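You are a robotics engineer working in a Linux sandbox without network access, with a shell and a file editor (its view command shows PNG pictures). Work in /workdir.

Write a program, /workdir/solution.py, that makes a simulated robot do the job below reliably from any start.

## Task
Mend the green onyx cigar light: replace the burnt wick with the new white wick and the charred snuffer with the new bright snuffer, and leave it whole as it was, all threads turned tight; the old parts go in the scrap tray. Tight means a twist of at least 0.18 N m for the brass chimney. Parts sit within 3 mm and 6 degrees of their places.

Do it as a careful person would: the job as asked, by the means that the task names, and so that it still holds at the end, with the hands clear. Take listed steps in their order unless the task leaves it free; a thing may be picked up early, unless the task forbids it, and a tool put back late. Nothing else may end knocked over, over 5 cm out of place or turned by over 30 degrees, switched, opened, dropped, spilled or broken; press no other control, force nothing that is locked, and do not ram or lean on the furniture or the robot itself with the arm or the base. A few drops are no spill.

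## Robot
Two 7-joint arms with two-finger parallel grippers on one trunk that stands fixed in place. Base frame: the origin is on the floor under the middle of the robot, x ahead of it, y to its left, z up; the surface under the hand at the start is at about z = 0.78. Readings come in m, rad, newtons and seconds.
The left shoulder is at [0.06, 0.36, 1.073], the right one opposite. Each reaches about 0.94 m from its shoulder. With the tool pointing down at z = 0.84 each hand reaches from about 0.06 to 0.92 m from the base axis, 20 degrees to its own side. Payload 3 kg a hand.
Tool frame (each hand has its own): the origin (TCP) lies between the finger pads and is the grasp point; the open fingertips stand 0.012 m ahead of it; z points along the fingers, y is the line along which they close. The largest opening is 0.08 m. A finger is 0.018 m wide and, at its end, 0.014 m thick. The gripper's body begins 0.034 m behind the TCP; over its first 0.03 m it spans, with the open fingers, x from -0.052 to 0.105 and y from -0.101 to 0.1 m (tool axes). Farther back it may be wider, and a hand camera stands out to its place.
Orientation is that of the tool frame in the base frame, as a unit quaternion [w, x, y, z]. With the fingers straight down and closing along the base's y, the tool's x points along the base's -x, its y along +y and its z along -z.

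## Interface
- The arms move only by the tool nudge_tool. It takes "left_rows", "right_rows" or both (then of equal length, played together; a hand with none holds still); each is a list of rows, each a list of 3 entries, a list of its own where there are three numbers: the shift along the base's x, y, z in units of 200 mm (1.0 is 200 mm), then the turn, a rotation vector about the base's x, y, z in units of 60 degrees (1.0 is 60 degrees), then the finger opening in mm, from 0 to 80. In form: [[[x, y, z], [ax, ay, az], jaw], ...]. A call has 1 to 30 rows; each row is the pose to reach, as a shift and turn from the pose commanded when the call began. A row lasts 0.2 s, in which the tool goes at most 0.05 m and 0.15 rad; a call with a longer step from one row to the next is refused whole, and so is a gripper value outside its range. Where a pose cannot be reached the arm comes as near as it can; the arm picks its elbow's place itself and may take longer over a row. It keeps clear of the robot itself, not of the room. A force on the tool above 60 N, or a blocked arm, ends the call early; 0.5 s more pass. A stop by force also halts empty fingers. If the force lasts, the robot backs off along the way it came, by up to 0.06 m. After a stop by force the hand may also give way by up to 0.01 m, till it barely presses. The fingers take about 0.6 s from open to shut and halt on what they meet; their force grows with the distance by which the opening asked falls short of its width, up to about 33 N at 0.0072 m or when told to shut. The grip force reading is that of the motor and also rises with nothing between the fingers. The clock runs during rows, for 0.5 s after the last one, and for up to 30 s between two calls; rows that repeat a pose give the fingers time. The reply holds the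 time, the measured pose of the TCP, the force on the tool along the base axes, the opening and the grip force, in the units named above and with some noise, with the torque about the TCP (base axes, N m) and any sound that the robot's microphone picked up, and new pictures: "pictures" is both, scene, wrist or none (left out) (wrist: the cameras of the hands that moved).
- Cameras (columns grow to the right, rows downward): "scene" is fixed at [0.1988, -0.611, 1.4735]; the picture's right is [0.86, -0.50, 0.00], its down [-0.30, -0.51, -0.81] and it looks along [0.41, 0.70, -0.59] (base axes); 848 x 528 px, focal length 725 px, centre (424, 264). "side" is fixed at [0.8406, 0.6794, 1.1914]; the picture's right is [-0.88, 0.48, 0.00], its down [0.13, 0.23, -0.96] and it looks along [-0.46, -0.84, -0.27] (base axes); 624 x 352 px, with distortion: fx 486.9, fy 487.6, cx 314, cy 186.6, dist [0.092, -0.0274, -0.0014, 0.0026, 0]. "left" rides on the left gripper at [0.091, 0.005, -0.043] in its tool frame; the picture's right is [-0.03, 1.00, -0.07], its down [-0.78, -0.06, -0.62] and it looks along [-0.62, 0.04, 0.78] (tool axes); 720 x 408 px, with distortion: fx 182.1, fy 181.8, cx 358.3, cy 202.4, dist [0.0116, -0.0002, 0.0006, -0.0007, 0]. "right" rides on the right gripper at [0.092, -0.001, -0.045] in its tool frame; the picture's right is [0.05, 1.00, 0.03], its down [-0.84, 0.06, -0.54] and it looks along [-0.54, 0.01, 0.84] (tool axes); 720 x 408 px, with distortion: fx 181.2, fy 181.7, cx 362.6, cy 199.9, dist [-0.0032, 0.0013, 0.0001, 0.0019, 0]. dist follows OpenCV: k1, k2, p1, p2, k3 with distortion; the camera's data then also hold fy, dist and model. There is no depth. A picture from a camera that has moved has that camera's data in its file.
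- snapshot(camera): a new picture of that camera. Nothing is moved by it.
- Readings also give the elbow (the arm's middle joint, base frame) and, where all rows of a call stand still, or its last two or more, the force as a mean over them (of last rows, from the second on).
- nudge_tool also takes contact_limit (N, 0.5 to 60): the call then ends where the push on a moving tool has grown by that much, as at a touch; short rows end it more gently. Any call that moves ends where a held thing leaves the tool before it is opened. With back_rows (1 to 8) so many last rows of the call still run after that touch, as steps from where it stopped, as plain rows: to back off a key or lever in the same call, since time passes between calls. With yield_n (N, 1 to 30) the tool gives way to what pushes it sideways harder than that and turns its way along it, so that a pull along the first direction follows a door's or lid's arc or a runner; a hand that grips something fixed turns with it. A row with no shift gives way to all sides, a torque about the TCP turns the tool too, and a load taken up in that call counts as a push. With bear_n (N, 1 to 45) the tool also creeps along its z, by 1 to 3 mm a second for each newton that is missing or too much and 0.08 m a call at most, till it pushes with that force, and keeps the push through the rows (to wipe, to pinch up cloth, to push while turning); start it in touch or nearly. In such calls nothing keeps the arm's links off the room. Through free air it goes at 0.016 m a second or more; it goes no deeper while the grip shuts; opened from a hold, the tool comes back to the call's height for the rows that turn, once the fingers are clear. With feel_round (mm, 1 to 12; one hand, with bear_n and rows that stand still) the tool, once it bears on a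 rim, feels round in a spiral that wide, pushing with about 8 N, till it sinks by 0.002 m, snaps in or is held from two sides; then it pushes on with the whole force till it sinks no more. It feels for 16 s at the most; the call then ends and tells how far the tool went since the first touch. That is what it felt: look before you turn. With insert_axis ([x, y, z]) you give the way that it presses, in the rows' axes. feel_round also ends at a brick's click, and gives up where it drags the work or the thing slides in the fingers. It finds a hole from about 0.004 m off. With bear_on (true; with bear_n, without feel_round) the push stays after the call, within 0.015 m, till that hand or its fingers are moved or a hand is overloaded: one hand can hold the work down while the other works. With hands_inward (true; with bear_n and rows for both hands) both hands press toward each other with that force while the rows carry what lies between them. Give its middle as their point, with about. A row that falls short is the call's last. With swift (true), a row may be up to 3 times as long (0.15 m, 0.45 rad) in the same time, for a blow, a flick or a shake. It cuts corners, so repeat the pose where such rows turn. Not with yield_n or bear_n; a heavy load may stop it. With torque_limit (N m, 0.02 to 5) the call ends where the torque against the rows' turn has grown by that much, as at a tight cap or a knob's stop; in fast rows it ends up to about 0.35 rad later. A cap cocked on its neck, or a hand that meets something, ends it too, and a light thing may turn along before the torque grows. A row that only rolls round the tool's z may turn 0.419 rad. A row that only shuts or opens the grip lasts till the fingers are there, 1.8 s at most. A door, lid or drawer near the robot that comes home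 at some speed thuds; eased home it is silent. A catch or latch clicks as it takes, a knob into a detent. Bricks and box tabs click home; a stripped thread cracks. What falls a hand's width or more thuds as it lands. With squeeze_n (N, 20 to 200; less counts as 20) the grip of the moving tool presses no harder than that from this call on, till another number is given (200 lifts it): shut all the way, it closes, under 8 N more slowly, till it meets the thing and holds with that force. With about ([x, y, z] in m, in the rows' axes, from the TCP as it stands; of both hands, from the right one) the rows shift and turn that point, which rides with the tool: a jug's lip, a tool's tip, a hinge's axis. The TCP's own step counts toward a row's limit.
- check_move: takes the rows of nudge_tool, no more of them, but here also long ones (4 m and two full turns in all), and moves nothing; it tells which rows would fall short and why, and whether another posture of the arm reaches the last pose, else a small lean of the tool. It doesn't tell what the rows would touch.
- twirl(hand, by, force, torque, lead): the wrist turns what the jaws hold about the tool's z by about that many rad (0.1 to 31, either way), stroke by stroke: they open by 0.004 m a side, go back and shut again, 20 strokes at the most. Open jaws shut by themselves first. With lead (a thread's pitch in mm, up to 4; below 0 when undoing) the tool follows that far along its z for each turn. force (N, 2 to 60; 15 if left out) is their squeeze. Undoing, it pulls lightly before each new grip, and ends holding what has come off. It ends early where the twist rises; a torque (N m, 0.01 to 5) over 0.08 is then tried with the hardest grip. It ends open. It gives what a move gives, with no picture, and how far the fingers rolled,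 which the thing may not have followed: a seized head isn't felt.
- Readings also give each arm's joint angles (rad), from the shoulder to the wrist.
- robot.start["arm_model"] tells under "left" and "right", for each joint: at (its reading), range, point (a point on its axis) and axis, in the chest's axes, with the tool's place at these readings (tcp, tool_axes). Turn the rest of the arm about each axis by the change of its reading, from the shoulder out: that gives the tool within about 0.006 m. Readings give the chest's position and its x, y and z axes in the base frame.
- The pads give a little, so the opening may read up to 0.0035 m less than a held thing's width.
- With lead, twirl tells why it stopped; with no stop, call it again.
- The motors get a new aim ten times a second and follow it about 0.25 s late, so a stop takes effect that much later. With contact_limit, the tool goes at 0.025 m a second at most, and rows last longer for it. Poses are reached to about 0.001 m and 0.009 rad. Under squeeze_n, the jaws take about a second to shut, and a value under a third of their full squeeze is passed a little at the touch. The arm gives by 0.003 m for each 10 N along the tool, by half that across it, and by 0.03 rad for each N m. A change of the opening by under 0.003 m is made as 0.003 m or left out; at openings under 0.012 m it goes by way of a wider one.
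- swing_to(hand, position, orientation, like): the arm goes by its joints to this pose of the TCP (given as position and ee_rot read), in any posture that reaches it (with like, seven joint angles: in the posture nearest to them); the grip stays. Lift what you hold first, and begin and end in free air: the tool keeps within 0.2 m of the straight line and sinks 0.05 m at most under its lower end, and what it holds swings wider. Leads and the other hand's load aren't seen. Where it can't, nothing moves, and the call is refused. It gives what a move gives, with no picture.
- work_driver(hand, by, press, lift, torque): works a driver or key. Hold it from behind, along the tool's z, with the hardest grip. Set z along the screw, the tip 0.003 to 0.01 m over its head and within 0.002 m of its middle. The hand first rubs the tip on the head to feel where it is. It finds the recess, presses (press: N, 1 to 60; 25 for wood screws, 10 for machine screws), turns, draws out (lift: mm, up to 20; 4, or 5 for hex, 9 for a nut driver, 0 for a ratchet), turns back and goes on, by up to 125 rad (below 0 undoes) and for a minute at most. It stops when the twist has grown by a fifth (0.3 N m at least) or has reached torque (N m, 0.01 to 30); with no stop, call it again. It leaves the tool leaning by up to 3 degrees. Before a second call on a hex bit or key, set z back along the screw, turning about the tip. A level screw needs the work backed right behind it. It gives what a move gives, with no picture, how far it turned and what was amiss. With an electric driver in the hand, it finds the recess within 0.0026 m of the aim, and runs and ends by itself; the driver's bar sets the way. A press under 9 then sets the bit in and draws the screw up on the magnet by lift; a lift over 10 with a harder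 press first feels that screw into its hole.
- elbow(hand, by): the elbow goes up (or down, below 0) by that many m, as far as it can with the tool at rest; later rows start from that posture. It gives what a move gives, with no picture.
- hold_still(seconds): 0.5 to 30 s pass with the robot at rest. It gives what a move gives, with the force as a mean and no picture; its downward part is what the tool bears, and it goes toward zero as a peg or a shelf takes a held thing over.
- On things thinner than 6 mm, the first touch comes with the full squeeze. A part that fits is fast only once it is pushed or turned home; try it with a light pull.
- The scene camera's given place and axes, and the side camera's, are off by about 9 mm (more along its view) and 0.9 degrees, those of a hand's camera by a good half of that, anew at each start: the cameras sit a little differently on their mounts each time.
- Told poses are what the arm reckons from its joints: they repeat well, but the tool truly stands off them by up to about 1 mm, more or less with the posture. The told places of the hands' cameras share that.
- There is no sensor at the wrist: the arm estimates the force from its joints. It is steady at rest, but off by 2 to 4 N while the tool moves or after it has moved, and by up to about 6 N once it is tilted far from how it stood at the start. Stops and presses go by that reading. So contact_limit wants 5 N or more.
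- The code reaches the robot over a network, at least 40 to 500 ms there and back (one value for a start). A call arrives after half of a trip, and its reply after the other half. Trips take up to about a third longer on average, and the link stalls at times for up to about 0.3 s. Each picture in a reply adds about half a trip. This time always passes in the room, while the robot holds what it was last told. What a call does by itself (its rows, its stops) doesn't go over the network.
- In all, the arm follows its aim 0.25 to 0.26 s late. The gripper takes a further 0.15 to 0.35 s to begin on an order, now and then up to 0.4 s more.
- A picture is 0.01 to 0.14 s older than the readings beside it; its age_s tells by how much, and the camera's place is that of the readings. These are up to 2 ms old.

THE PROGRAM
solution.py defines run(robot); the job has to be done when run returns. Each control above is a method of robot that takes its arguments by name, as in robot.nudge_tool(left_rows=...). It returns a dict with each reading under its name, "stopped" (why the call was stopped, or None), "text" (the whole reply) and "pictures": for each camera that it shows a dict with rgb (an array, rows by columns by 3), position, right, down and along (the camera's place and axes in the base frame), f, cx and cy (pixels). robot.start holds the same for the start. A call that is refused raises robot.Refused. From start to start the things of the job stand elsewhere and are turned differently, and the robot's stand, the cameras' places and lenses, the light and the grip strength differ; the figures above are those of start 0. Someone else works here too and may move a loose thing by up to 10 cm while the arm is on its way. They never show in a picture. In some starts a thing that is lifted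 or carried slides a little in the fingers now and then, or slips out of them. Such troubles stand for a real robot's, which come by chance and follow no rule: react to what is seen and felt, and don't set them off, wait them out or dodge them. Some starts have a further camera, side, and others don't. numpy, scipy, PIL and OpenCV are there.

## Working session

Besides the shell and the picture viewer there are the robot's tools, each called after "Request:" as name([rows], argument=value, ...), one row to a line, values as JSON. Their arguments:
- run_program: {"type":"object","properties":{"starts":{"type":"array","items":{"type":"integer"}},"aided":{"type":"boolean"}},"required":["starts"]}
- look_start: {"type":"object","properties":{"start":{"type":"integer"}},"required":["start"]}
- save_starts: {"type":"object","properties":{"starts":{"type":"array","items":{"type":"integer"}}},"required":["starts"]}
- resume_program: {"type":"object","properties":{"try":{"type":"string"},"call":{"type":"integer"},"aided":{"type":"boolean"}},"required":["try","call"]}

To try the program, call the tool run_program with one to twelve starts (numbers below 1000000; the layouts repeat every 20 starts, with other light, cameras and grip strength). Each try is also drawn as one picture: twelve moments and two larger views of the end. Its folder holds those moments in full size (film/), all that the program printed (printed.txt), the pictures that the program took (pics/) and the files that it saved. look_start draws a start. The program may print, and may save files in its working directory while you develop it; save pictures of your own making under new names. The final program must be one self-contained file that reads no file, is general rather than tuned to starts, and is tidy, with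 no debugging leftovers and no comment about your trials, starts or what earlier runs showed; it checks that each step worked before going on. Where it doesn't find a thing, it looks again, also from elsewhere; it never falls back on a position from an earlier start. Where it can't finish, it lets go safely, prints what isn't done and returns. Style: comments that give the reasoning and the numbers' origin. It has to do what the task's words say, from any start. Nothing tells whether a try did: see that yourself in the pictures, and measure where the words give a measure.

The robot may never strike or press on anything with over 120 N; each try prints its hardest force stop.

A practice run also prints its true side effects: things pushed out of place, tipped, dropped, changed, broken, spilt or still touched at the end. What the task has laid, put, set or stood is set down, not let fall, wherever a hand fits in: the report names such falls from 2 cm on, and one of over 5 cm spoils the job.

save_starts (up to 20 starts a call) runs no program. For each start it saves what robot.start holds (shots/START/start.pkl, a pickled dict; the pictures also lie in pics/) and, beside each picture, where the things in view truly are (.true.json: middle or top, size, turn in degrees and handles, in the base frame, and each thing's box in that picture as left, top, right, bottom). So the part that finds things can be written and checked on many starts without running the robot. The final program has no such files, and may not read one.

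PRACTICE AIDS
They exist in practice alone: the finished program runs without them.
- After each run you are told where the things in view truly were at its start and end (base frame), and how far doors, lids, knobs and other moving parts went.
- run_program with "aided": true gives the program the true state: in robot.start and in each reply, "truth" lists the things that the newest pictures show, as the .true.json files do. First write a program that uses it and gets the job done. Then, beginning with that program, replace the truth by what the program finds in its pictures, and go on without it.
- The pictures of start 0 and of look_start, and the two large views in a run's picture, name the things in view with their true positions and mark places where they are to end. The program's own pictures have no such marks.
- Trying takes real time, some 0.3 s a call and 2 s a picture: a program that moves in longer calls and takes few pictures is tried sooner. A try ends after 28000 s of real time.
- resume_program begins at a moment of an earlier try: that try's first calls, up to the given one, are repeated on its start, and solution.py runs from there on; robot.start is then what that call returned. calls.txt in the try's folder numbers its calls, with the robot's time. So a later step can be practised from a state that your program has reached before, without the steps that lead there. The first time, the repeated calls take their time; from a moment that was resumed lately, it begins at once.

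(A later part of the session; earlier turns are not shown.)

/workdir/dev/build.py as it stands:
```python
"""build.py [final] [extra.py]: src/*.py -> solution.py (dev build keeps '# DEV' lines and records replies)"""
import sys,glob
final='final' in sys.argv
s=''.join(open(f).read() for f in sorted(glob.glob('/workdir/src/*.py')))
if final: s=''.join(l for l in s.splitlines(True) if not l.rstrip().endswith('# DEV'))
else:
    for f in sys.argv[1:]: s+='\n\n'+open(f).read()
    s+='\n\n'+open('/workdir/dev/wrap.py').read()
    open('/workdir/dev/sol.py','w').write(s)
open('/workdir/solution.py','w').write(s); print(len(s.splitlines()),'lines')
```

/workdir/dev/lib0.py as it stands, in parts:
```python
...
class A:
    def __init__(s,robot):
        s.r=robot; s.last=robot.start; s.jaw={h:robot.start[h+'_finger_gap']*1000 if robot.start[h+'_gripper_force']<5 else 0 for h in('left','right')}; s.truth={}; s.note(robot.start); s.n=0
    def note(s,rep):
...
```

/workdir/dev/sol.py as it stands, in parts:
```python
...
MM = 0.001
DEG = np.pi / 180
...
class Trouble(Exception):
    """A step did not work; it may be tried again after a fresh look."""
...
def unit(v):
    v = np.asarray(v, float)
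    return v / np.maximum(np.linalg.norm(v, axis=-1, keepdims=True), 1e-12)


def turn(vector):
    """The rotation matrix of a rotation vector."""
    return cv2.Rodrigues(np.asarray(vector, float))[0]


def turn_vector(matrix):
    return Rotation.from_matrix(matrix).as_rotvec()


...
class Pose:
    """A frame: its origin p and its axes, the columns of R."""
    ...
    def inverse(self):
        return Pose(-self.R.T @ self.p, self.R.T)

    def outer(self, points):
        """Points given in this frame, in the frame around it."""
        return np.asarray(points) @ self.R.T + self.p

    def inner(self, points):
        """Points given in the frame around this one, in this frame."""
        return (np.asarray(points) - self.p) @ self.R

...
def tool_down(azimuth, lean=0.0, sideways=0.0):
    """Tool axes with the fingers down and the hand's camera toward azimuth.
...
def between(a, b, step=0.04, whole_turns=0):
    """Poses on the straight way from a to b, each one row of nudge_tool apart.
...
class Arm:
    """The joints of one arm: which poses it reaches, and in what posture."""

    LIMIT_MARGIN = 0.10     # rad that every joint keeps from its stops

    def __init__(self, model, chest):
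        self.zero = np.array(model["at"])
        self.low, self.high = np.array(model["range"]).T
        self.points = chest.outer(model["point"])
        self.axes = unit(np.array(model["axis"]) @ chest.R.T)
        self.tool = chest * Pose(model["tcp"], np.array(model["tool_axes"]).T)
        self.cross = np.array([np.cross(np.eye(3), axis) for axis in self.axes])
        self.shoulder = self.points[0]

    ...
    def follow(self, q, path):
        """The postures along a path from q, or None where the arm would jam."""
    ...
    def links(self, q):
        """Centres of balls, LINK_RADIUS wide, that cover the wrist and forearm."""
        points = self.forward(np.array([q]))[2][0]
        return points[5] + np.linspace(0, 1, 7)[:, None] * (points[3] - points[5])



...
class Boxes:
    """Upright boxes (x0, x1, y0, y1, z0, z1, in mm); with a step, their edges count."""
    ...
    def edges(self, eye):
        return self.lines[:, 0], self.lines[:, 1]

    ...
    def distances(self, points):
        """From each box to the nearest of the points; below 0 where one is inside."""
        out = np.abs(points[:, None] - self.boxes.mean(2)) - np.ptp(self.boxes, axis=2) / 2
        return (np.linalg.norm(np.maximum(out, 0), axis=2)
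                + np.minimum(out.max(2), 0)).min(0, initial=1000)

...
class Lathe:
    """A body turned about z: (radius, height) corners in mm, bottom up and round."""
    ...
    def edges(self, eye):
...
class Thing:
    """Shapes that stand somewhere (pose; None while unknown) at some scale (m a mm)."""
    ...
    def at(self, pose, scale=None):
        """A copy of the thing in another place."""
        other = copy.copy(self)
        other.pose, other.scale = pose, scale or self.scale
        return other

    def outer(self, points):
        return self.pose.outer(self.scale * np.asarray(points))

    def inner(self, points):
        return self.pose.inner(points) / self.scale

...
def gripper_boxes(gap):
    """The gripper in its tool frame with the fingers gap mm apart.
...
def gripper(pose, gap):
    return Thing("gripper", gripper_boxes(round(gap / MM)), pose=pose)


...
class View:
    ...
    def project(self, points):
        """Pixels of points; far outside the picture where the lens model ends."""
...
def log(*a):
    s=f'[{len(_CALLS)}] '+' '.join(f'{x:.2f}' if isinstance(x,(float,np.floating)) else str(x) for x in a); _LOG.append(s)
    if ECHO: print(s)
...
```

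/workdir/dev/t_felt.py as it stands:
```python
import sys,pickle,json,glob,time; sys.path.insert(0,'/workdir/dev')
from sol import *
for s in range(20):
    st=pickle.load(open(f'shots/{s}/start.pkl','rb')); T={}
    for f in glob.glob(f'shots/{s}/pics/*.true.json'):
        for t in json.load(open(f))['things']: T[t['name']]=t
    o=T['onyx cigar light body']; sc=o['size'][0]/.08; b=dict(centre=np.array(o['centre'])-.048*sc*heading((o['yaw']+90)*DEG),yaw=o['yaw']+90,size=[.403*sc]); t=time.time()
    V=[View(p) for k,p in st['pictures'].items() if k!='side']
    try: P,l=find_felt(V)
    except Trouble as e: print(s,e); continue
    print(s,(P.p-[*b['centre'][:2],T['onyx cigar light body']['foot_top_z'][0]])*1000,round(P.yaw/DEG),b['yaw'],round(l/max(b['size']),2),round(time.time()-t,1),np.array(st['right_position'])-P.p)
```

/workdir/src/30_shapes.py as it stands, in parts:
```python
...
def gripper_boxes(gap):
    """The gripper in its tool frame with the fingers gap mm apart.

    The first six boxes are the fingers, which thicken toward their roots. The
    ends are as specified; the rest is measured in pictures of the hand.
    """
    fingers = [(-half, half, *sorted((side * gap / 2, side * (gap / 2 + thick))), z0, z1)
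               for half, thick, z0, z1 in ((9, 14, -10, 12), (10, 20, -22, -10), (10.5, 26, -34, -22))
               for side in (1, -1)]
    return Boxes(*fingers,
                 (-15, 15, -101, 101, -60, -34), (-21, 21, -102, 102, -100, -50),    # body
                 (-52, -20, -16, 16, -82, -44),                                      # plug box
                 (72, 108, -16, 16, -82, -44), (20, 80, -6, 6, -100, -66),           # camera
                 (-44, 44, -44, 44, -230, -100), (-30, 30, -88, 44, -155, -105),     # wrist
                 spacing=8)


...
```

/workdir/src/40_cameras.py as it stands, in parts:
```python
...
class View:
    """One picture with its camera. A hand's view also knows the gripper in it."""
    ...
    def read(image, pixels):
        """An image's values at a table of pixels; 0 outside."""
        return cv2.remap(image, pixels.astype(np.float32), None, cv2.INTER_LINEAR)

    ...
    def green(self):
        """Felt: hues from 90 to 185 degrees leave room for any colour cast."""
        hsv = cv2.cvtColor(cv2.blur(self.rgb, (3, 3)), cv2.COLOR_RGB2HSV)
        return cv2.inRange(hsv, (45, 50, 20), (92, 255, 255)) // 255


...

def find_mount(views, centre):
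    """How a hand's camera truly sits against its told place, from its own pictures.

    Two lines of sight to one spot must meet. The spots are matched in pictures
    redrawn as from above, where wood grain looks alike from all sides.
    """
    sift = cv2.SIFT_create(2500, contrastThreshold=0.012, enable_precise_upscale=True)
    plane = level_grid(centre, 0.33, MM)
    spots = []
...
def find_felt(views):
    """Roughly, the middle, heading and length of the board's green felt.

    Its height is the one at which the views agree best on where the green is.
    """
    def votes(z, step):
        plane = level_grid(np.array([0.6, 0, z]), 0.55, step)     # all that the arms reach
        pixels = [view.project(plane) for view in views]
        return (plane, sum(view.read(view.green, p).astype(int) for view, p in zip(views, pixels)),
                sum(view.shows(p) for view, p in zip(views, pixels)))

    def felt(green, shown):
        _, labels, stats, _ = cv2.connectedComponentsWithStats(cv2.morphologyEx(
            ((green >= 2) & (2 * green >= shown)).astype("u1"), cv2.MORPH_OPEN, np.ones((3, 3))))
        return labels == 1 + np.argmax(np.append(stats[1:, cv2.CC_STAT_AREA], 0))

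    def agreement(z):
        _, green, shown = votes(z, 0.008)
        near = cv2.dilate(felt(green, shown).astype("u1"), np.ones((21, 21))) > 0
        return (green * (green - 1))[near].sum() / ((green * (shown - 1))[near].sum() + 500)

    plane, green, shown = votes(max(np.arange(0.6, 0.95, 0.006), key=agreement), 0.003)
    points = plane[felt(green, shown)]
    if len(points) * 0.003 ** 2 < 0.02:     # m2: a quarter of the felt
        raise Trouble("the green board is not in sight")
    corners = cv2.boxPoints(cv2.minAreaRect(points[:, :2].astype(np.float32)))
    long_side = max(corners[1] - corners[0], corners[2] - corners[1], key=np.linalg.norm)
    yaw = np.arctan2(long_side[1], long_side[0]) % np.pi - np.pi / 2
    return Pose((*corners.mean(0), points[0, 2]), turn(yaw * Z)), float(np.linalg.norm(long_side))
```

View /workdir/v/a.jpg

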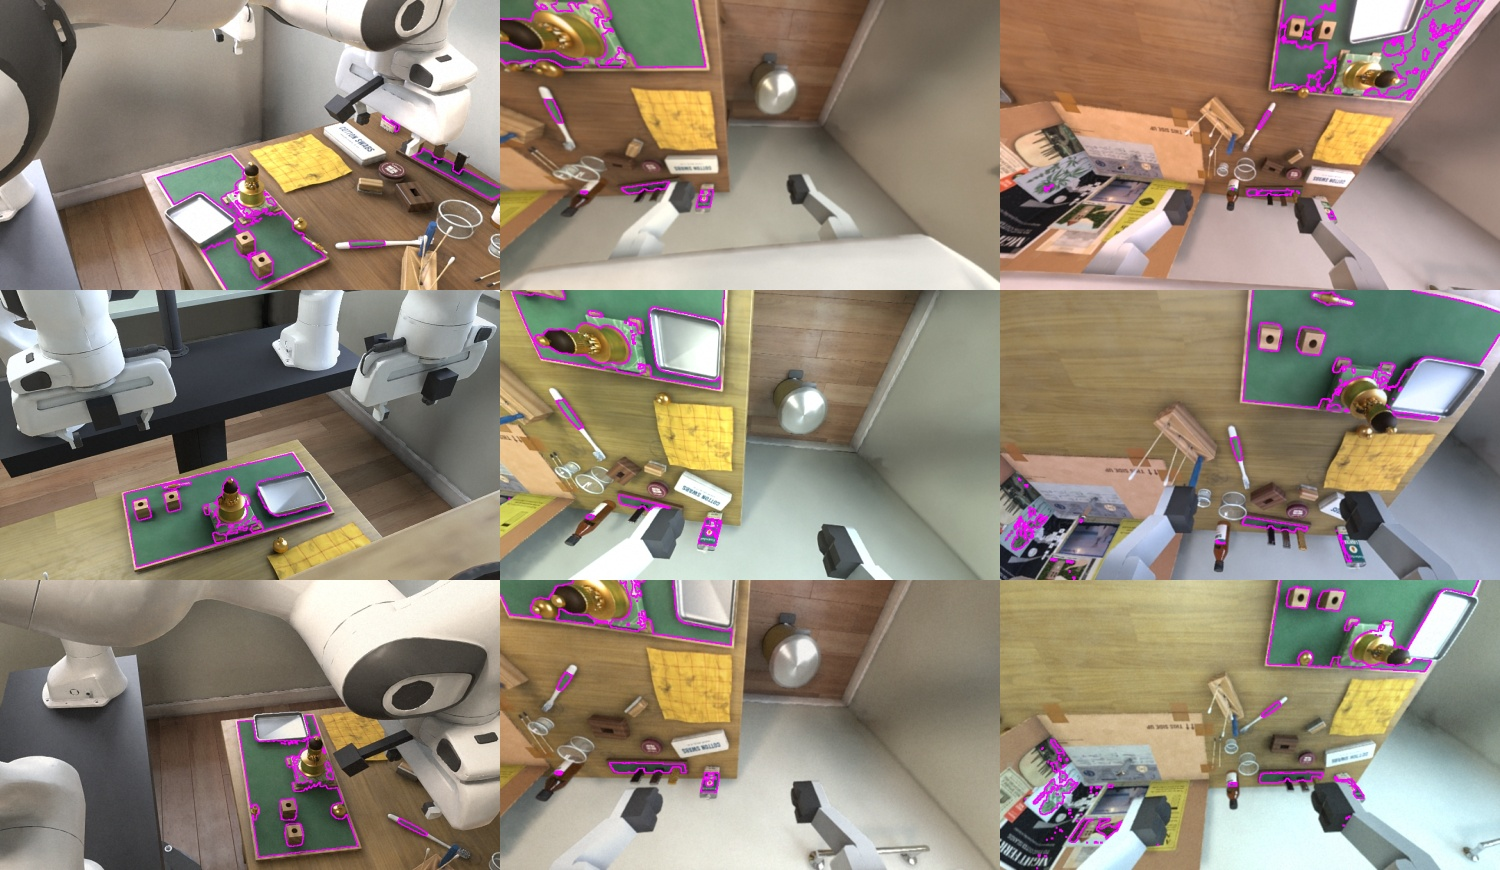

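```bash
cd /workdir && python3 - <<'E'
s=open('src/40_cameras.py').read()
s=s.replace("(45, 50, 20)","(45, 35, 20)")
a=s.index("    def felt(green, shown):"); b=s.index("    def agreement(z):")
s=s[:a]+'''    def felt(green, shown, step):
        """The largest green patch; pieces that a thing on the board parts count as one."""
        mask = cv2.morphologyEx(((green >= 2) & (2 * green > shown)).astype("u1"),
                                cv2.MORPH_OPEN, disc(0.012 / step))
        labels = cv2.connectedComponents(cv2.dilate(mask, disc(0.06 / step)))[1]
        return mask & (labels == np.bincount(labels.ravel(), mask.ravel()).argmax())

'''+s[b:]
s=s.replace('''cv2.dilate(felt(green, shown).astype("u1"), np.ones((21, 21))) > 0''','''cv2.dilate(felt(green, shown, 0.008), disc(10)) > 0''')
s=s.replace("plane[felt(green, shown)]","plane[felt(green, shown, 0.003) > 0]")
s=s.replace('''def find_mount(''','''def disc(radius):
    return cv2.getStructuringElement(cv2.MORPH_ELLIPSE, (2 * int(radius) + 1,) * 2)


def find_mount(''')
open('src/40_cameras.py','w').write(s)
E
cat > src/35_kit.py <<'E'


# ----------------------------------------------------------------- the kit
# Sizes in mm, measured in close pictures, for a kit whose onyx foot is 80 mm
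# wide. Kits differ by one scale, which the cameras find.

class Part(Thing):
    """A loose, round part of the lighter.

    seat: height of its foot over the board when it is in its place.
    grip: radius that the pads take, and the height under which they must not reach.
    rests: the tilts, in degrees, in which it can come to rest.
    """

    def __init__(self, name, lathe, seat, grip, rests, dark=False):
        super().__init__(name, lathe)
        self.lathe, self.seat, self.rests, self.dark = lathe, seat, rests, dark
        self.grip_radius, self.grip_height = grip

    @property
    def middle(self):
        return self.outer(self.lathe.top / 2 * Z)

    @property
    def underside(self):
        """The height of its lowest point."""
        r, z = self.lathe.outline.T
        tilt = self.pose.tilt
        return self.pose.p[2] + self.scale * (z * np.cos(tilt) - r * np.sin(tilt)).min()

    def resting(self, spot, tilt=0.0, azimuth=0.0):
        """A copy that rests with its middle over spot, its top tipped toward azimuth."""
        part = self.at(Pose(spot, turn(azimuth * Z) @ turn(tilt * Y)))
        return part.at(part.pose + (spot - np.array([*part.middle[:2], part.underside])))


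BOARD_THICKNESS, FELT_LENGTH = 11.5, 393
BOARD_HALF = np.array([102.5, 201.5])
BOARD = (Boxes((-97.5, 97.5, -196.5, 196.5, 0, 0), step=8, spacing=400),             # felt
         Boxes((-102.5, -102.5, -201.5, 201.5, -6, 0), (102.5, 102.5, -201.5, 201.5, -6, 0),
               (-102.5, 102.5, -201.5, -201.5, -6, 0), (-102.5, 102.5, 201.5, 201.5, -6, 0)),
         Boxes((-41, -13, -104, -76, 0, 34.5), (-41, -13, -159, -131, 0, 34.5), step=5))  # blocks
LIGHTER_ON_BOARD = np.array([48, 0, 0])
ONYX_TOP = 22
LIGHTER = (Boxes((-40, 40, -40, 40, 0, ONYX_TOP), step=5),
           Boxes(*[(x, x + 20, y, y + 20, 0, 8) for x in (-48, 28) for y in (-48, 28)]),    # cleats
           Boxes((-3.5, 3.5, -26.5, -15.5, 57, 83.5), spacing=3),                           # flint wheel
           Lathe((0, 22), (28.5, 22), (28.5, 24), (25, 24), (25, 54), (26, 54), (26, 57),
                 (14, 60), (11, 61), (11, 68), (5.4, 68), (5.4, 40), (0, 40), step=2.5))
TRAY_FLOOR, TRAY_RIM = 4, 17
TRAY = (Boxes(*[(*sorted((side * 44.5, side * 47.5)), -50, 50, 17, 17) for side in (1, -1)],
              *[(-35, 35, *sorted((side * 59.5, side * 62.5)), 17, 17) for side in (1, -1)], step=5),)
WICK = Lathe((0, 0), (2.2, 0), (2.2, 24), (4, 24), (5, 25.5), (5, 34), (7.6, 34), (7.6, 36.5),
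             (5, 36.5), (5, 48.5), (2.2, 48.5), (2.2, 57), (0, 57))
COLLAR = Lathe((5.6, 0), (9, 0), (9, 13), (5.6, 13))
CHIMNEY = Lathe((11.5, 0), (14, 0), (14, 26), (14.6, 26), (14.6, 38), (11.5, 38))
SNUFFER = Lathe((0, 0), (10, 0), (11, 1), (11, 6), (14.2, 6), (14.2, 15), (12, 20), (7, 24),
                (3.5, 25), (3.5, 26.5), (5.5, 27.5), (5.5, 31.5), (3, 33), (0, 33))


class Bench:
    """The things of the job, where they were last seen."""

    def __init__(self):
        self.board, self.tray = Thing("board", *BOARD), Thing("scrap tray", *TRAY)
        self.lighter = Thing("lighter", *LIGHTER)
        self.collar = Part("collar", COLLAR, 70.5, (9, 2.5), (0, 90))
        self.chimney = Part("chimney", CHIMNEY, 61, (14.6, 26), (0, 90, 180))
        self.old_wick, self.new_wick = (
            Part(name, WICK, 34, (5, 37.5), (0, 90), dark)
            for name, dark in (("burnt wick", True), ("white wick", False)))
        self.old_snuffer, self.new_snuffer = (
            Part(name, SNUFFER, 93, (14.2, 7), (0, 54, 90, 117), dark)
            for name, dark in (("charred snuffer", True), ("bright snuffer", False)))
        self.parts = [self.old_wick, self.collar, self.chimney, self.old_snuffer,
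                      self.new_wick, self.new_snuffer]
        self.stack = self.parts[:4]     # what is on the lighter, from the bottom up

    def things(self, *but):
        return [thing for thing in (self.board, self.lighter, self.tray, *self.parts)
                if thing.pose and thing.name not in [other.name for other in but]]

    def seated(self, part):
        return part.at(self.lighter.pose + self.lighter.scale * part.seat * Z)

    def set_lighter(self, pose, scale):
        self.lighter.pose = pose
        for thing in (self.lighter, *self.parts):
            thing.scale = scale
        for part in self.stack:
            part.pose = self.seated(part).pose

    def floor(self, points):
        """The height of the board or the table under each point."""
        beside = (abs(self.board.inner(points)[..., :2]) > BOARD_HALF).any(-1)
        return self.board.pose.p[2] - beside * BOARD_THICKNESS * self.board.scale
E
cat > src/50_hands.py <<'E'


# ------------------------------------------------------------------- hands

class Dropped(Trouble):
    """What the hand held is no longer in it."""


class Rig:
    """The robot, its newest readings and its two hands."""

    def __init__(self, robot):
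        self.robot, self.readings = robot, dict(robot.start)
        self.right, self.left = Hand(self, "right"), Hand(self, "left")
        self.right.other, self.left.other = self.left, self.right
        self.hands = (self.right, self.left)

    def call(self, control, **arguments):
        try:
            reply = getattr(self.robot, control)(**arguments)
        except self.robot.Refused as refusal:
            raise Trouble(f"{control} was refused: {refusal}") from refusal
        self.readings.update(reply)
        return reply

    def move(self, paths, **options):
        """Moves the hands along their equally long paths; ends at the first stop."""
        count = len(next(iter(paths.values())))
        for first in range(0, count, 18):       # 18 rows keep a call's turn under half a circle
            rows = {f"{hand.name}_rows": [hand.row(pose) for pose in path[first:first + 18]]
                    for hand, path in paths.items()}
            reply = self.call("nudge_tool", **rows, **options)
            if "left the tool" in (reply["stopped"] or ""):
                raise Dropped("the part left the fingers")
            if reply["stopped"]:
                break
            if "out of reach" in reply["text"]:
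                raise Trouble("the arm fell short")
        return reply

    def picture(self, camera):
        return self.call("snapshot", camera=camera)["pictures"][camera]


class Hand:
    def __init__(self, rig, name):
        self.rig, self.name, self.other = rig, name, None
        self.side = 1 if name == "left" else -1
        start = rig.readings
        self.arm = Arm(start["arm_model"][name],
                       Pose(start["chest position"], np.array(start["chest axes"]).T))
        self.eye = self.pose.inverse() * View(start["pictures"][name]).told
        self.mount = None       # its camera's true seat, once found
        self.jaw = self.gap     # the opening that is asked for
        self.load = None        # the held part, with its pose in the tool frame
        # In front of its shoulder the hand is out of the other's way and overlooks the table.
        self.rest = Pose(self.arm.shoulder + (0.28, 0.04 * self.side, 0.05),
                         tool_down((180 - 35 * self.side) * DEG))

    def reading(self, key):
        return np.array(self.rig.readings[f"{self.name}_{key}"], float)

    @property
    def pose(self):
        return Pose(self.reading("position"),
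                    Rotation.from_quat(np.roll(self.reading("ee_rot"), -1)).as_matrix())

    @property
    def gap(self):
        return float(self.reading("finger_gap"))

    def body(self):
        return gripper(self.pose, self.gap)

    def row(self, pose):
        now = self.pose
        return [((pose.p - now.p) / 0.2).tolist(),
                (turn_vector(pose.R @ now.R.T) / (60 * DEG)).tolist(),
                float(np.clip(self.jaw / MM, 0, 80))]

    def move(self, path, **options):
        return self.rig.move({self: path}, **options)

    def look(self):
        screens = [self.body()] + ([self.load.at(self.pose * self.load.pose)] if self.load else [])
        return View(self.rig.picture(self.name), self.mount, screens)


class Space:
    """What one hand has to keep clear of, and the ways through it."""

    CLUTTER_HEIGHT = 0.19   # m: swabs and tools stand this high beside and behind the board
    MARGINS = np.array([1] * 6 + [5] * 7)   # mm, for the fingers and for the rest of the hand

    def __init__(self, bench, hand, *but):
        self.bench, self.hand = bench, hand
        self.points = np.vstack([thing.cloud() for thing in bench.things(*but) + [hand.other.body()]])

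    def room(self, pose, gap):
        """The mm that the hand has to spare at this pose, up to 20."""
        boxes = gripper_boxes(round(gap / MM))
        corners = pose.outer(boxes.corners * MM)
        over_floor = (corners[..., 2] - self.bench.floor(corners)).min(1) / MM - self.MARGINS
        if over_floor[:6].min() < -0.3:     # the fingertips have to go all but down to the floor
            return over_floor.min()
        local = pose.inner(self.points) / MM
        near = local[(abs(local - (28, 0, -110)) < (105, 127, 145)).all(1)]
        return min(20, over_floor[6:].min(), (boxes.distances(near) - self.MARGINS).min())

    def exposure(self, pose):
        """How far (m) the hand reaches into where clutter may stand."""
        corners = pose.outer(gripper_boxes(0).corners[6:].reshape(-1, 3) * MM)
        board = self.bench.board
        x, y, z = board.inner(corners).T
        beyond = np.maximum(x - BOARD_HALF[0], abs(y) - BOARD_HALF[1]) * board.scale
        return np.minimum(beyond, self.CLUTTER_HEIGHT - z * board.scale).max(initial=0)

    def costs(self, poses, gap):
        """How awkward each pose is; inf where it touches something or is out of reach."""
        rooms = np.array([self.room(pose, gap) for pose in poses])
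        costs = np.full(len(poses), np.inf)
        free = np.flatnonzero(rooms > 0)
        if len(free):
            postures, strains = self.hand.arm.postures([poses[i] for i in free])
            for i, posture, strain in zip(free, postures, strains):
                if self.links_clear(posture):
                    costs[i] = strain + 6 / (rooms[i] + 1) + (self.exposure(poses[i]) / 0.05) ** 2
        return costs

    def links_clear(self, posture):
        links = self.hand.arm.links(posture)
        return (links[:, 2].min() - self.bench.board.pose.p[2] > Arm.LINK_RADIUS
                and np.linalg.norm(self.points - links[:, None], axis=2).min() > Arm.LINK_RADIUS)

    def is_free(self, path):
        """Whether the hand and its load have 6 mm to spare all along the path."""
        gap, load = max(self.hand.gap, self.hand.jaw), self.hand.load
        if load:
            cloud = load.cloud() / MM
            bounds = Boxes(np.c_[cloud.min(0), cloud.max(0)])
            if any(bounds.distances(pose.inner(self.points) / MM)[0] < 6
                   or load.at(pose * load.pose).underside < self.bench.floor(pose.p) + 6 * MM
                   for pose in path):
                return False
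        return all(self.room(pose, gap) > 6 for pose in path)

    def route(self, goal):
        """The lowest way up, across and down that is free: what slips out falls least."""
        start, arm = self.hand.pose, self.hand.arm
        easiest = arm.postures([goal])[1][0]
        exposure = max(self.exposure(start), self.exposure(goal), 0.03) + 0.01
        for rise in (0, 0.02, 0.04, 0.06, 0.09, 0.12, 0.16, 0.2, 0.25):
            level = min(start.p[2], goal.p[2]) + rise
            a, b = (pose + max(0, level - pose.p[2]) * Z for pose in (start, goal))
            for whole_turns in (0, 1, -1):
                path = between(start, a) + between(a, b, 0.04, whole_turns) + between(b, goal)
                postures = arm.follow(self.hand.reading("joint angles"), path)
                if postures is None or arm.strain(postures[-1]) > easiest + 0.8:
                    continue
                across = [a] + between(a, b, 0.01, whole_turns)
                if (max(map(self.exposure, across)) < exposure and self.is_free(across)
                        and all(map(self.links_clear, postures))):
                    return path
        return None

    def travel(self, goal):
        """Takes the hand through free air to goal."""
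        hand = self.hand
        path = self.route(goal)
        if path is None:
            # The arm needs another posture. A swing may sag by 5 cm, so it is made high up.
            level = self.bench.board.pose.p[2] + self.CLUTTER_HEIGHT + 0.1
            a, b = (pose + max(0, level - pose.p[2]) * Z for pose in (hand.pose, goal))
            log("swing")  # DEV
            self.cross(between(hand.pose, a))
            quaternion = np.roll(Rotation.from_matrix(b.R).as_quat(), 1)
            hand.rig.call("swing_to", hand=hand.name, position=b.p.tolist(),
                          orientation=quaternion.tolist(),
                          like=hand.arm.postures([goal])[0][0].tolist())
            path = between(hand.pose, goal)
        self.cross(path)

    def cross(self, path):
        stop = self.hand.move(path)["stopped"]
        if stop:
            raise Trouble(f"the {self.hand.name} hand was stopped on its way: {stop}")
E
python3 - <<'E'
s=open('/workdir/src/20_arm.py').read()
s=s.replace("keeps from its stops\n","keeps from its stops\n    LINK_RADIUS = 0.075     # m: half the forearm's thickness, and a little more\n")
s=s.replace("Centres of balls, LINK_RADIUS wide, that","Centres of balls of LINK_RADIUS that")
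open('/workdir/src/20_arm.py','w').write(s)
E
cat > dev/x_survey.py <<'E'
SURVEY = ((180, -10, .06), (120, -10, .08), (60, -15, .05), (225, 10, 0.02), (180, -30, .0), (150, 20, .05))
def aimed(hand,R,target,z,bias=.6):
    d=R@hand.eye.axis-bias*Z; e=R@hand.eye.p
    return Pose(target-e-d*(target[2]-z-e[2])/d[2],R)
def run(robot):
    rig=Rig(robot); b=Bench()
    paths={h:between(h.pose,h.rest) for h in rig.hands}; n=max(map(len,paths.values()))
    rig.move({h:p+[p[-1]]*(n-len(p)) for h,p in paths.items()})
    V=[View(rig.picture('scene'))]+[h.look() for h in rig.hands]
    b.board.pose,l=find_felt(V); b.board.scale=np.clip(l/FELT_LENGTH,.9*MM,1.1*MM)
    for h in (rig.left,rig.right):
        sp=Space(b,h); V=[]; h.jaw=.08
        for az,le,off in SURVEY:
            P=aimed(h,tool_down(h.side*az*DEG,le*DEG),b.board.pose.p+[.03,h.side*off,0],b.board.pose.p[2]+.22)
            c=[P+k*.03*unit((h.rest.p-P.p)*[1,1,0]) for k in range(6)]; cs=sp.costs(c,.08)+.3*np.arange(6)
            log(h.name,az,cs); sp.travel(c[np.argmin(cs)]); V.append(h.look())
        h.mount=find_mount(V,b.board.pose.p-.011*Z)
        if h is rig.left: sp.travel(h.rest)
    T={}
    for c in _CALLS:
        for t in c[2].get('truth') or []: T[t['name']]=t
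    o=T['onyx cigar light body']; s=o['size'][0]/80
    b.set_lighter(Pose([*o['centre'][:2],o['foot_top_z'][0]],turn((o['yaw']+90)*DEG*Z)),s); b.board.pose=Pose(b.lighter.outer(-LIGHTER_ON_BOARD),b.lighter.pose.R); b.board.scale=s
    sp=Space(b,h)
    for n in('white wick','bright snuffer','brass chimney'):
        c=np.array(T[n]['centre']); az=np.arange(0,360,30); 
        P=[aimed(h,tool_down(a*DEG),c,c[2]+dz,0) for dz in(.06,.09,.12) for a in az]; cs=sp.costs(P,.08)+np.repeat([0,1,2],12); A=np.tile(az,3)
        i=np.argmin(cs); j=np.argmin(cs+4*abs(np.cos((A-A[i])*DEG))); log(n,A[i],i//12,A[j],j//12)
        for k in(i,j): sp.travel(P[k]); h.look()
    sp.travel(h.rest)
E
python3 dev/build.py dev/x_survey.py && python3 dev/t_felt.py | cut -c1-50; python3 - <<'E'
import sys,pickle; sys.path.insert(0,'/workdir/dev')
from sol import *
class R: start=pickle.load(open('/workdir/shots/0/start.pkl','rb'))
r=Rig(R); print(r.right.rest.p,r.left.rest.p,r.right.arm.postures([r.right.rest]),r.left.arm.postures([r.left.rest]))
E
```

```text
869 lines
0 [ 8.64 -3.38  0.  ] -1 -1.0 0.95 0.3 [ 0.11 -0.2
1 [-5.21 -5.65  4.  ] -2 -3.0 0.94 0.3 [ 0.08 -0.2
2 [ 6.23  2.57 -8.  ] -8 -7.0 0.95 0.3 [-0.14 -0.2
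3 [-0.04 -2.4   7.  ] -4 -4.0 0.96 0.2 [-0.12 -0.2
4 [-2.54  2.13  1.  ] 10 10.0 0.96 0.2 [ 0.01 -0.2
5 [-0.08 -5.91  0.  ] 5 5.0 0.94 0.2 [-0.04 -0.3  
6 [-2.32  4.08  3.  ] -7 -7.0 0.95 0.2 [-0.01 -0.2
7 [10.17 -0.49 -2.  ] 0 2.0 0.93 0.3 [ 0.04 -0.3  
8 [-11.53   0.21  11.  ] 2 1.0 0.97 0.2 [ 0.02 -0.
9 [-4.41  0.13  7.  ] 1 -1.0 0.97 0.2 [-0.09 -0.22
10 [ -3.95 -12.9    1.  ] -9 -8.0 0.95 0.2 [-0.21 
11 [ 7.37 -5.87  4.  ] 4 4.0 0.96 0.2 [ 0.06 -0.2 
12 [ 0.05 -3.35 14.  ] -6 -7.0 0.96 0.2 [-0.05 -0.
13 [-9.26 -1.79 12.  ] 0 -3.0 0.94 0.2 [-0.1  -0.1
14 [  2.45 -12.6    1.  ] 2 3.0 0.93 0.2 [-0.02 -0
15 [  7.46 -17.77 -14.  ] 6 5.0 0.95 0.2 [ 0.08 -0
16 [-0.8  2.  -1. ] 0 0.0 0.94 0.2 [-0.   -0.28  0
17 [-3.56  1.52  6.  ] 3 -5.0 0.96 0.2 [-0.   -0.1
18 [13.28 -9.09 18.  ] -7 -7.0 0.93 0.2 [ 0.03 -0.
19 [-7.57  5.64 13.  ] 3 3.0 0.94 0.2 [ 0.06 -0.24
[ 0.34 -0.4   1.12] [0.34 0.4  1.12] (array([[-0.14, -0.91, -0.  ,  2.7 , -0.  ,  1.35, -0.75]]), array([0.27])) (array([[-0.14, -0.91, -0.  ,  2.7 , -0.  ,  1.35, -0.75]]), array([0.27]))
```

```bash
cd /workdir && sed -i 's/(-30, 30, -88, 44, -155, -105)/(-30, 30, -88, 88, -155, -105)/' src/30_shapes.py && python3 dev/build.py dev/x_survey.py
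```

```text
869 lines
```

Request:
run_program(starts=[0,14], aided=true)

```text
start 0: the program ran to its end; ended at 18 s after 12 calls; force stops 0; side effects: dl tank was pushed out of place; dl tank is still touched; dl chimney is still touched; picture: runs/015_start0/film.png
truly, at the start (base frame, m): white wick middle [0.594, -0.194, 0.8], turned 13.0 degrees; brass chimney middle [0.549, -0.019, 0.876], turned -91.0 degrees; bright snuffer middle [0.598, -0.135, 0.809], turned -81.0 degrees; charred snuffer middle [0.549, -0.019, 0.907], turned -91.0 degrees; scrap top [0.427, -0.009, 0.796], turned -168.0 degrees; cotton swab middle [0.678, -0.368, 0.867], turned 131.0 degrees; cotton swab middle [0.716, -0.358, 0.867], turned 131.0 degrees; cotton swab middle [0.663, -0.404, 0.867], turned 131.0 degrees; small screwdriver middle [0.736, -0.329, 0.851], turned -29.0 degrees; wooden tool block middle [0.697, -0.363, 0.802], turned -49.0 degrees; toothbrush middle [0.728, -0.251, 0.789], turned -26.0 degrees; yellow polishing cloth middle [0.75, 0.075, 0.781], its own corners [[0.657, 0.181, 0.781], [0.643, -0.013, 0.781], [0.837, -0.028, 0.781], [0.851, 0.166, 0.781]], 100% lying open; onyx cigar light body middle [0.549, -0.019, 0.835], turned -91.0 degrees; felt polishing block middle [0.825, -0.102, 0.794], turned -41.0 degrees; glass soaking dish middle [0.896, -0.288, 0.803], turned -94.0 degrees; spirit bottle cap middle [0.991, -0.334, 0.905], turned -37.0 degrees
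truly, at the end (base frame, m): white wick middle [0.582, -0.155, 0.8], turned 18.0 degrees; steel wick collar middle [0.494, -0.078, 0.88], turned -142.0 degrees; brass chimney middle [0.494, -0.078, 0.884], turned -140.0 degrees; bright snuffer middle [0.638, -0.088, 0.792], turned -34.0 degrees; charred snuffer middle [0.487, -0.084, 0.914], turned -140.0 degrees; scrap top [0.179, 0.753, 0.0], turned 149.0 degrees; onyx cigar light body middle [0.502, -0.071, 0.845], turned -140.0 degrees; green job board middle [0.468, 0.014, 0.804], turned -85.0 degrees; yellow polishing cloth middle [0.75, 0.075, 0.781], its own corners [[0.657, 0.181, 0.781], [0.643, -0.013, 0.781], [0.837, -0.028, 0.781], [0.851, 0.166, 0.781]], 100% lying open; felt polishing block middle [0.825, -0.102, 0.794], turned -41.0 degrees; toothbrush middle [0.728, -0.251, 0.789], turned -26.0 degrees; polish tin lid middle [0.913, -0.086, 0.797], turned -89.0 degrees; metal polish tin middle [0.913, -0.086, 0.789], turned -89.0 degrees; filling cradle middle [0.883, -0.182, 0.794], turned -111.0 degrees; swab tin lid middle [0.919, 0.064, 0.803], turned to -0.0 degrees (shut 0.0, open 102.0); swab tin middle [0.919, 0.064, 0.788], turned -94.0 degrees
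truly, parts that move: swab tin lid turns from 0 (shut) to 102 (open) degrees: -0 at the start, -0 to -0 on the way, -0 at the end
ack (most recent call last):
  File "solution.py", line 865, in run
    try: _run(r)
         ~~~~^^^
  File "solution.py", line 826, in run
    log(h.name,az,cs); sp.travel(c[np.argmin(cs)]); V.append(h.look())
                       ~~~~~~~~~^^^^^^^^^^^^^^^^^^
  File "solution.py", line 803, in travel
    self.cross(path)
    ~~~~~~~~~~^^^^^^
  File "solution.py", line 806, in cross
    stop = self.hand.move(path)["stopped"]
           ~~~~~~~~~~~~~~^^^^^^
  File "solution.py", line 704, in move
    return self.rig.move({self: path}, **options)
           ~~~~~~~~~~~~~^^^^^^^^^^^^^^^^^^^^^^^^^
  File "solution.py", line 654, in move
    reply = self.call("nudge_tool", **rows, **options)
  File "solution.py", line 644, in call
    raise Trouble(f"{control} was refused: {refusal}") from refusal
<run_path>.Trouble: nudge_tool was refused: row 1 steps farther than a row can; nothing moved

start 14: the program ran to its end; ended at 131 s after 51 calls; force stops 0; side effects: none; picture: runs/015_start14/film.png
truly, at the start (base frame, m): white wick middle [0.646, -0.005, 0.75], turned -97.0 degrees; brass chimney middle [0.663, 0.121, 0.819], turned -87.0 degrees; bright snuffer middle [0.565, -0.056, 0.759], turned -124.0 degrees; charred snuffer middle [0.663, 0.121, 0.848], turned -87.0 degrees; scrap top [0.643, 0.225, 0.747], turned -81.0 degrees; cotton swab middle [0.754, -0.178, 0.811], turned 79.0 degrees; cotton swab middle [0.788, -0.169, 0.811], turned 79.0 degrees; cotton swab middle [0.816, -0.19, 0.811], turned 79.0 degrees; small screwdriver middle [0.848, -0.188, 0.796], turned -81.0 degrees; wooden tool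 block middle [0.802, -0.179, 0.752], turned -101.0 degrees; scrap tray middle [0.643, 0.225, 0.751], turned -81.0 degrees; toothbrush middle [0.842, -0.048, 0.741], turned 16.0 degrees; onyx cigar light body middle [0.663, 0.121, 0.782], turned -87.0 degrees; green job board middle [0.617, 0.119, 0.754], turned -87.0 degrees
truly, at the end (base frame, m): white wick middle [0.654, 0.06, 0.75], turned -94.0 degrees; brass chimney middle [0.663, 0.121, 0.819], turned -87.0 degrees; bright snuffer middle [0.565, -0.056, 0.759], turned -124.0 degrees; charred snuffer middle [0.663, 0.121, 0.848], turned -87.0 degrees; scrap top [0.643, 0.225, 0.747], turned -81.0 degrees
truly, parts that move: swab tin lid turns from 0 (shut) to 102 (open) degrees: -0 at the start, -0 to -0 on the way, -0 at the end
```

```bash
cd /workdir; cat runs/015_start0/log.txt runs/015_start14/log.txt; cat > dev/rec.py <<'E'
import sys,pickle,glob,time; sys.path.insert(0,'/workdir/dev')
from sol import *
def fat(rep):
    rep=dict(rep); rep['pictures']={k:{**p,'rgb':cv2.imdecode(p['rgb'],1)} for k,p in rep['pictures'].items()}; return rep
def load(d):
    """start, list of dict(call,cam,pic,tool,gap,truth)"""
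    first,calls=pickle.load(open(f'/workdir/runs/{d}/calls.pkl','rb')); st=dict(first); T={t['name']:t for t in first.get('truth') or []}; S=[]
    for i,(n,kw,rep) in enumerate(calls):
        st.update(rep); T.update({t['name']:t for t in rep.get('truth') or []})
        for k,p in fat(rep)['pictures'].items():
            tool=Pose(st[k+'_position'],Rotation.from_quat(np.roll(st[k+'_ee_rot'],-1)).as_matrix()) if k in('left','right') else None
            S.append(dict(call=i+1,cam=k,pic=p,tool=tool,gap=st.get(k+'_finger_gap'),truth=dict(T),st=dict(st)))
    return fat(first),S
def view(s,mount=None): return View(s['pic'],mount,[gripper(s['tool'],s['gap'])] if s['tool'] else [])
def sheet(ims,cols,f='/workdir/v/a.jpg'):
    H=max(i.shape[0] for i in ims);W=max(i.shape[1] for i in ims); ims=[cv2.copyMakeBorder(i,0,H-i.shape[0],0,W-i.shape[1],0) for i in ims]
    while len(ims)%cols: ims.append(ims[0]*0)
    cv2.imwrite(f,np.vstack([np.hstack(ims[i:i+cols]) for i in range(0,len(ims),cols)]),[cv2.IMWRITE_JPEG_QUALITY,92])
def overlay(v,things,size=360,screens=(),label='',pad=1.25):
    c=v.project(np.vstack([t.cloud() for t in things])); c=c[c[:,0]>-900]
    if not len(c): return np.zeros((size,size,3),'u1')
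    m=(c.min(0)+c.max(0))/2; k=size/(np.ptp(c,axis=0).max()*pad)
    im=cv2.warpAffine(v.rgb[...,::-1],np.array([[k,0,size/2-k*m[0]],[0,k,size/2-k*m[1]]]),(size,size),flags=cv2.INTER_CUBIC)
    for t in things:
        P,_=t.edges(v.pose.p,[o for o in things if o is not t]+v.screens+list(screens))
        for p in (v.project(P)-m)*k+size/2: cv2.circle(im,tuple((p*8).astype(int)),8,(255,0,255),-1,cv2.LINE_AA,3)
    cv2.putText(im,str(label),(3,14),0,.5,(0,0,255),1); return im
E
python3 - <<'E'
import sys; sys.path.insert(0,'/workdir/dev')
from rec import *
st,S=load('015_start0'); V=[view(s) for s in S[:3]]; P,l=find_felt(V); print(P.p,l); r=[]
for v in V:
    im=v.rgb[...,::-1].copy(); e=cv2.morphologyEx(v.green,cv2.MORPH_GRADIENT,np.ones((3,3)))>0; im[e]=(255,0,255); r.append(cv2.resize(im,(500,290),interpolation=cv2.INTER_AREA))
sheet(r,3)
E
```

```text
[4] left 180 [0.29 0.59 0.89 1.19 1.49 1.79]
[6] left 120 [0.29 0.59 0.89 1.19 1.49 1.79]
[8] left 60 [0.29 0.59 0.9  1.2  1.5  1.8 ]
[10] left 225 [0.32 0.62 0.92 1.22 1.52 1.83]
[11]   -> nudge_tool None thud
[11] REFUSED nudge_tool row 1 steps farther than a row can; nothing moved
[11] cpu 0.64
[4] left 180 [0.29 0.59 0.89 1.19 1.49 1.79]
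[6] left 120 [0.29 0.59 0.89 1.19 1.49 1.79]
[8] left 60 [0.29 0.59 0.89 1.19 1.49 1.79]
[10] left 225 [0.29 0.59 0.89 1.19 1.49 1.84]
[13] left 180 [0.29 0.59 0.89 1.19 1.49 1.79]
[15] left 150 [0.29 0.61 1.   1.43 1.92 2.44]
[17] mount 1689 1335 [3.34 2.41 9.18] [-0.61 -0.18  0.08] 0.59
[18] right 180 [0.29 0.59 0.89 1.19 1.49 1.79]
[20] right 120 [0.29 0.59 0.89 1.19 1.49 1.79]
[22] right 60 [0.29 0.59 0.89 1.19 1.49 1.79]
[24] right 225 [0.34 0.64 0.94 1.24 1.54 1.84]
[27] right 180 [ inf  inf  inf 1.19 1.49 1.79]
[29] right 150 [0.29 0.59 0.89 1.19 1.49 1.84]
[31] mount 1441 1078 [ 0.25  5.43 -8.92] [ 0.3   0.62 -0.74] 0.45
[31] white wick 120 0 30 0
[37] bright snuffer 90 0 0 0
[37] swing
[44] brass chimney 180 0 270 0
[51] cpu 4.54
[ 0.6  -0.03  0.61] 0.2707301676273346
```

View /workdir/v/a.jpg

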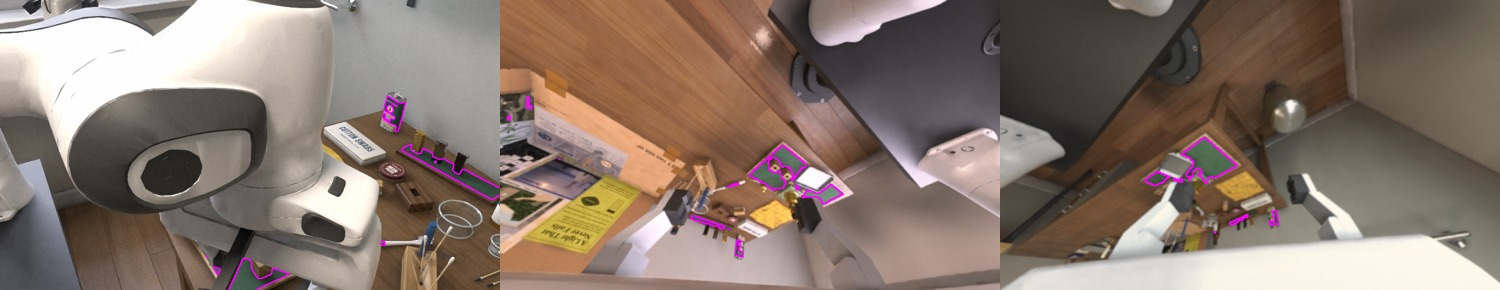

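```bash
cd /workdir && python3 - <<'E'
s=open('src/40_cameras.py').read()
s=s.replace('''    yaw = np.arctan2(long_side[1], long_side[0]) % np.pi - np.pi / 2
    return Pose((*corners.mean(0), points[0, 2]), turn(yaw * Z)), float(np.linalg.norm(long_side))
''','''    scale = float(np.linalg.norm(long_side)) / FELT_LENGTH
    if not 0.8 < scale / MM < 1.2:          # a wrong height would show as a wrong size
        raise Trouble("the green patch does not have the board's size")
    yaw = np.arctan2(long_side[1], long_side[0]) % np.pi - np.pi / 2
    return Pose((*corners.mean(0), points[0, 2]), turn(yaw * Z)), scale
''').replace("the middle, heading and length of the board's green felt","the board's pose and scale, from its green felt")
open('src/40_cameras.py','w').write(s)
s=open('src/50_hands.py').read()
s=s.replace(" and overlooks the table","").replace("""Pose(self.arm.shoulder + (0.28, 0.04 * self.side, 0.05),
                         tool_down((180 - 35 * self.side) * DEG))""","Pose(self.arm.shoulder + (0.28, 0.04 * self.side, 0.05), tool_down(np.pi))")
open('src/50_hands.py','w').write(s)
s=open('dev/x_survey.py').read()
a=s.index("    paths="); b=s.index("    for h in (rig.left")
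s=s[:a]+'''    V=[View(robot.start['pictures'][k]) for k in('scene','left','right')]
    for h in rig.hands:
        h.move(between(h.pose,Pose((.5,.24*h.side,h.pose.p[2]),tool_down(np.pi,-15*DEG)))); V.append(h.look())
    b.board.pose,b.board.scale=find_felt(V); log(b.board.pose.p,b.board.scale/MM); Space(b,rig.right).travel(rig.right.rest)
'''+s[b:]
s=s.replace("log(h.name,az,cs); ","")
s=s.replace("""        for k in(i,j): sp.travel(P[k]); h.look()""","""        for k in(i,j): sp.travel(P[k]); h.look()""")
open('dev/x_survey.py','w').write(s)
E
python3 dev/build.py dev/x_survey.py
```

```text
871 lines
```

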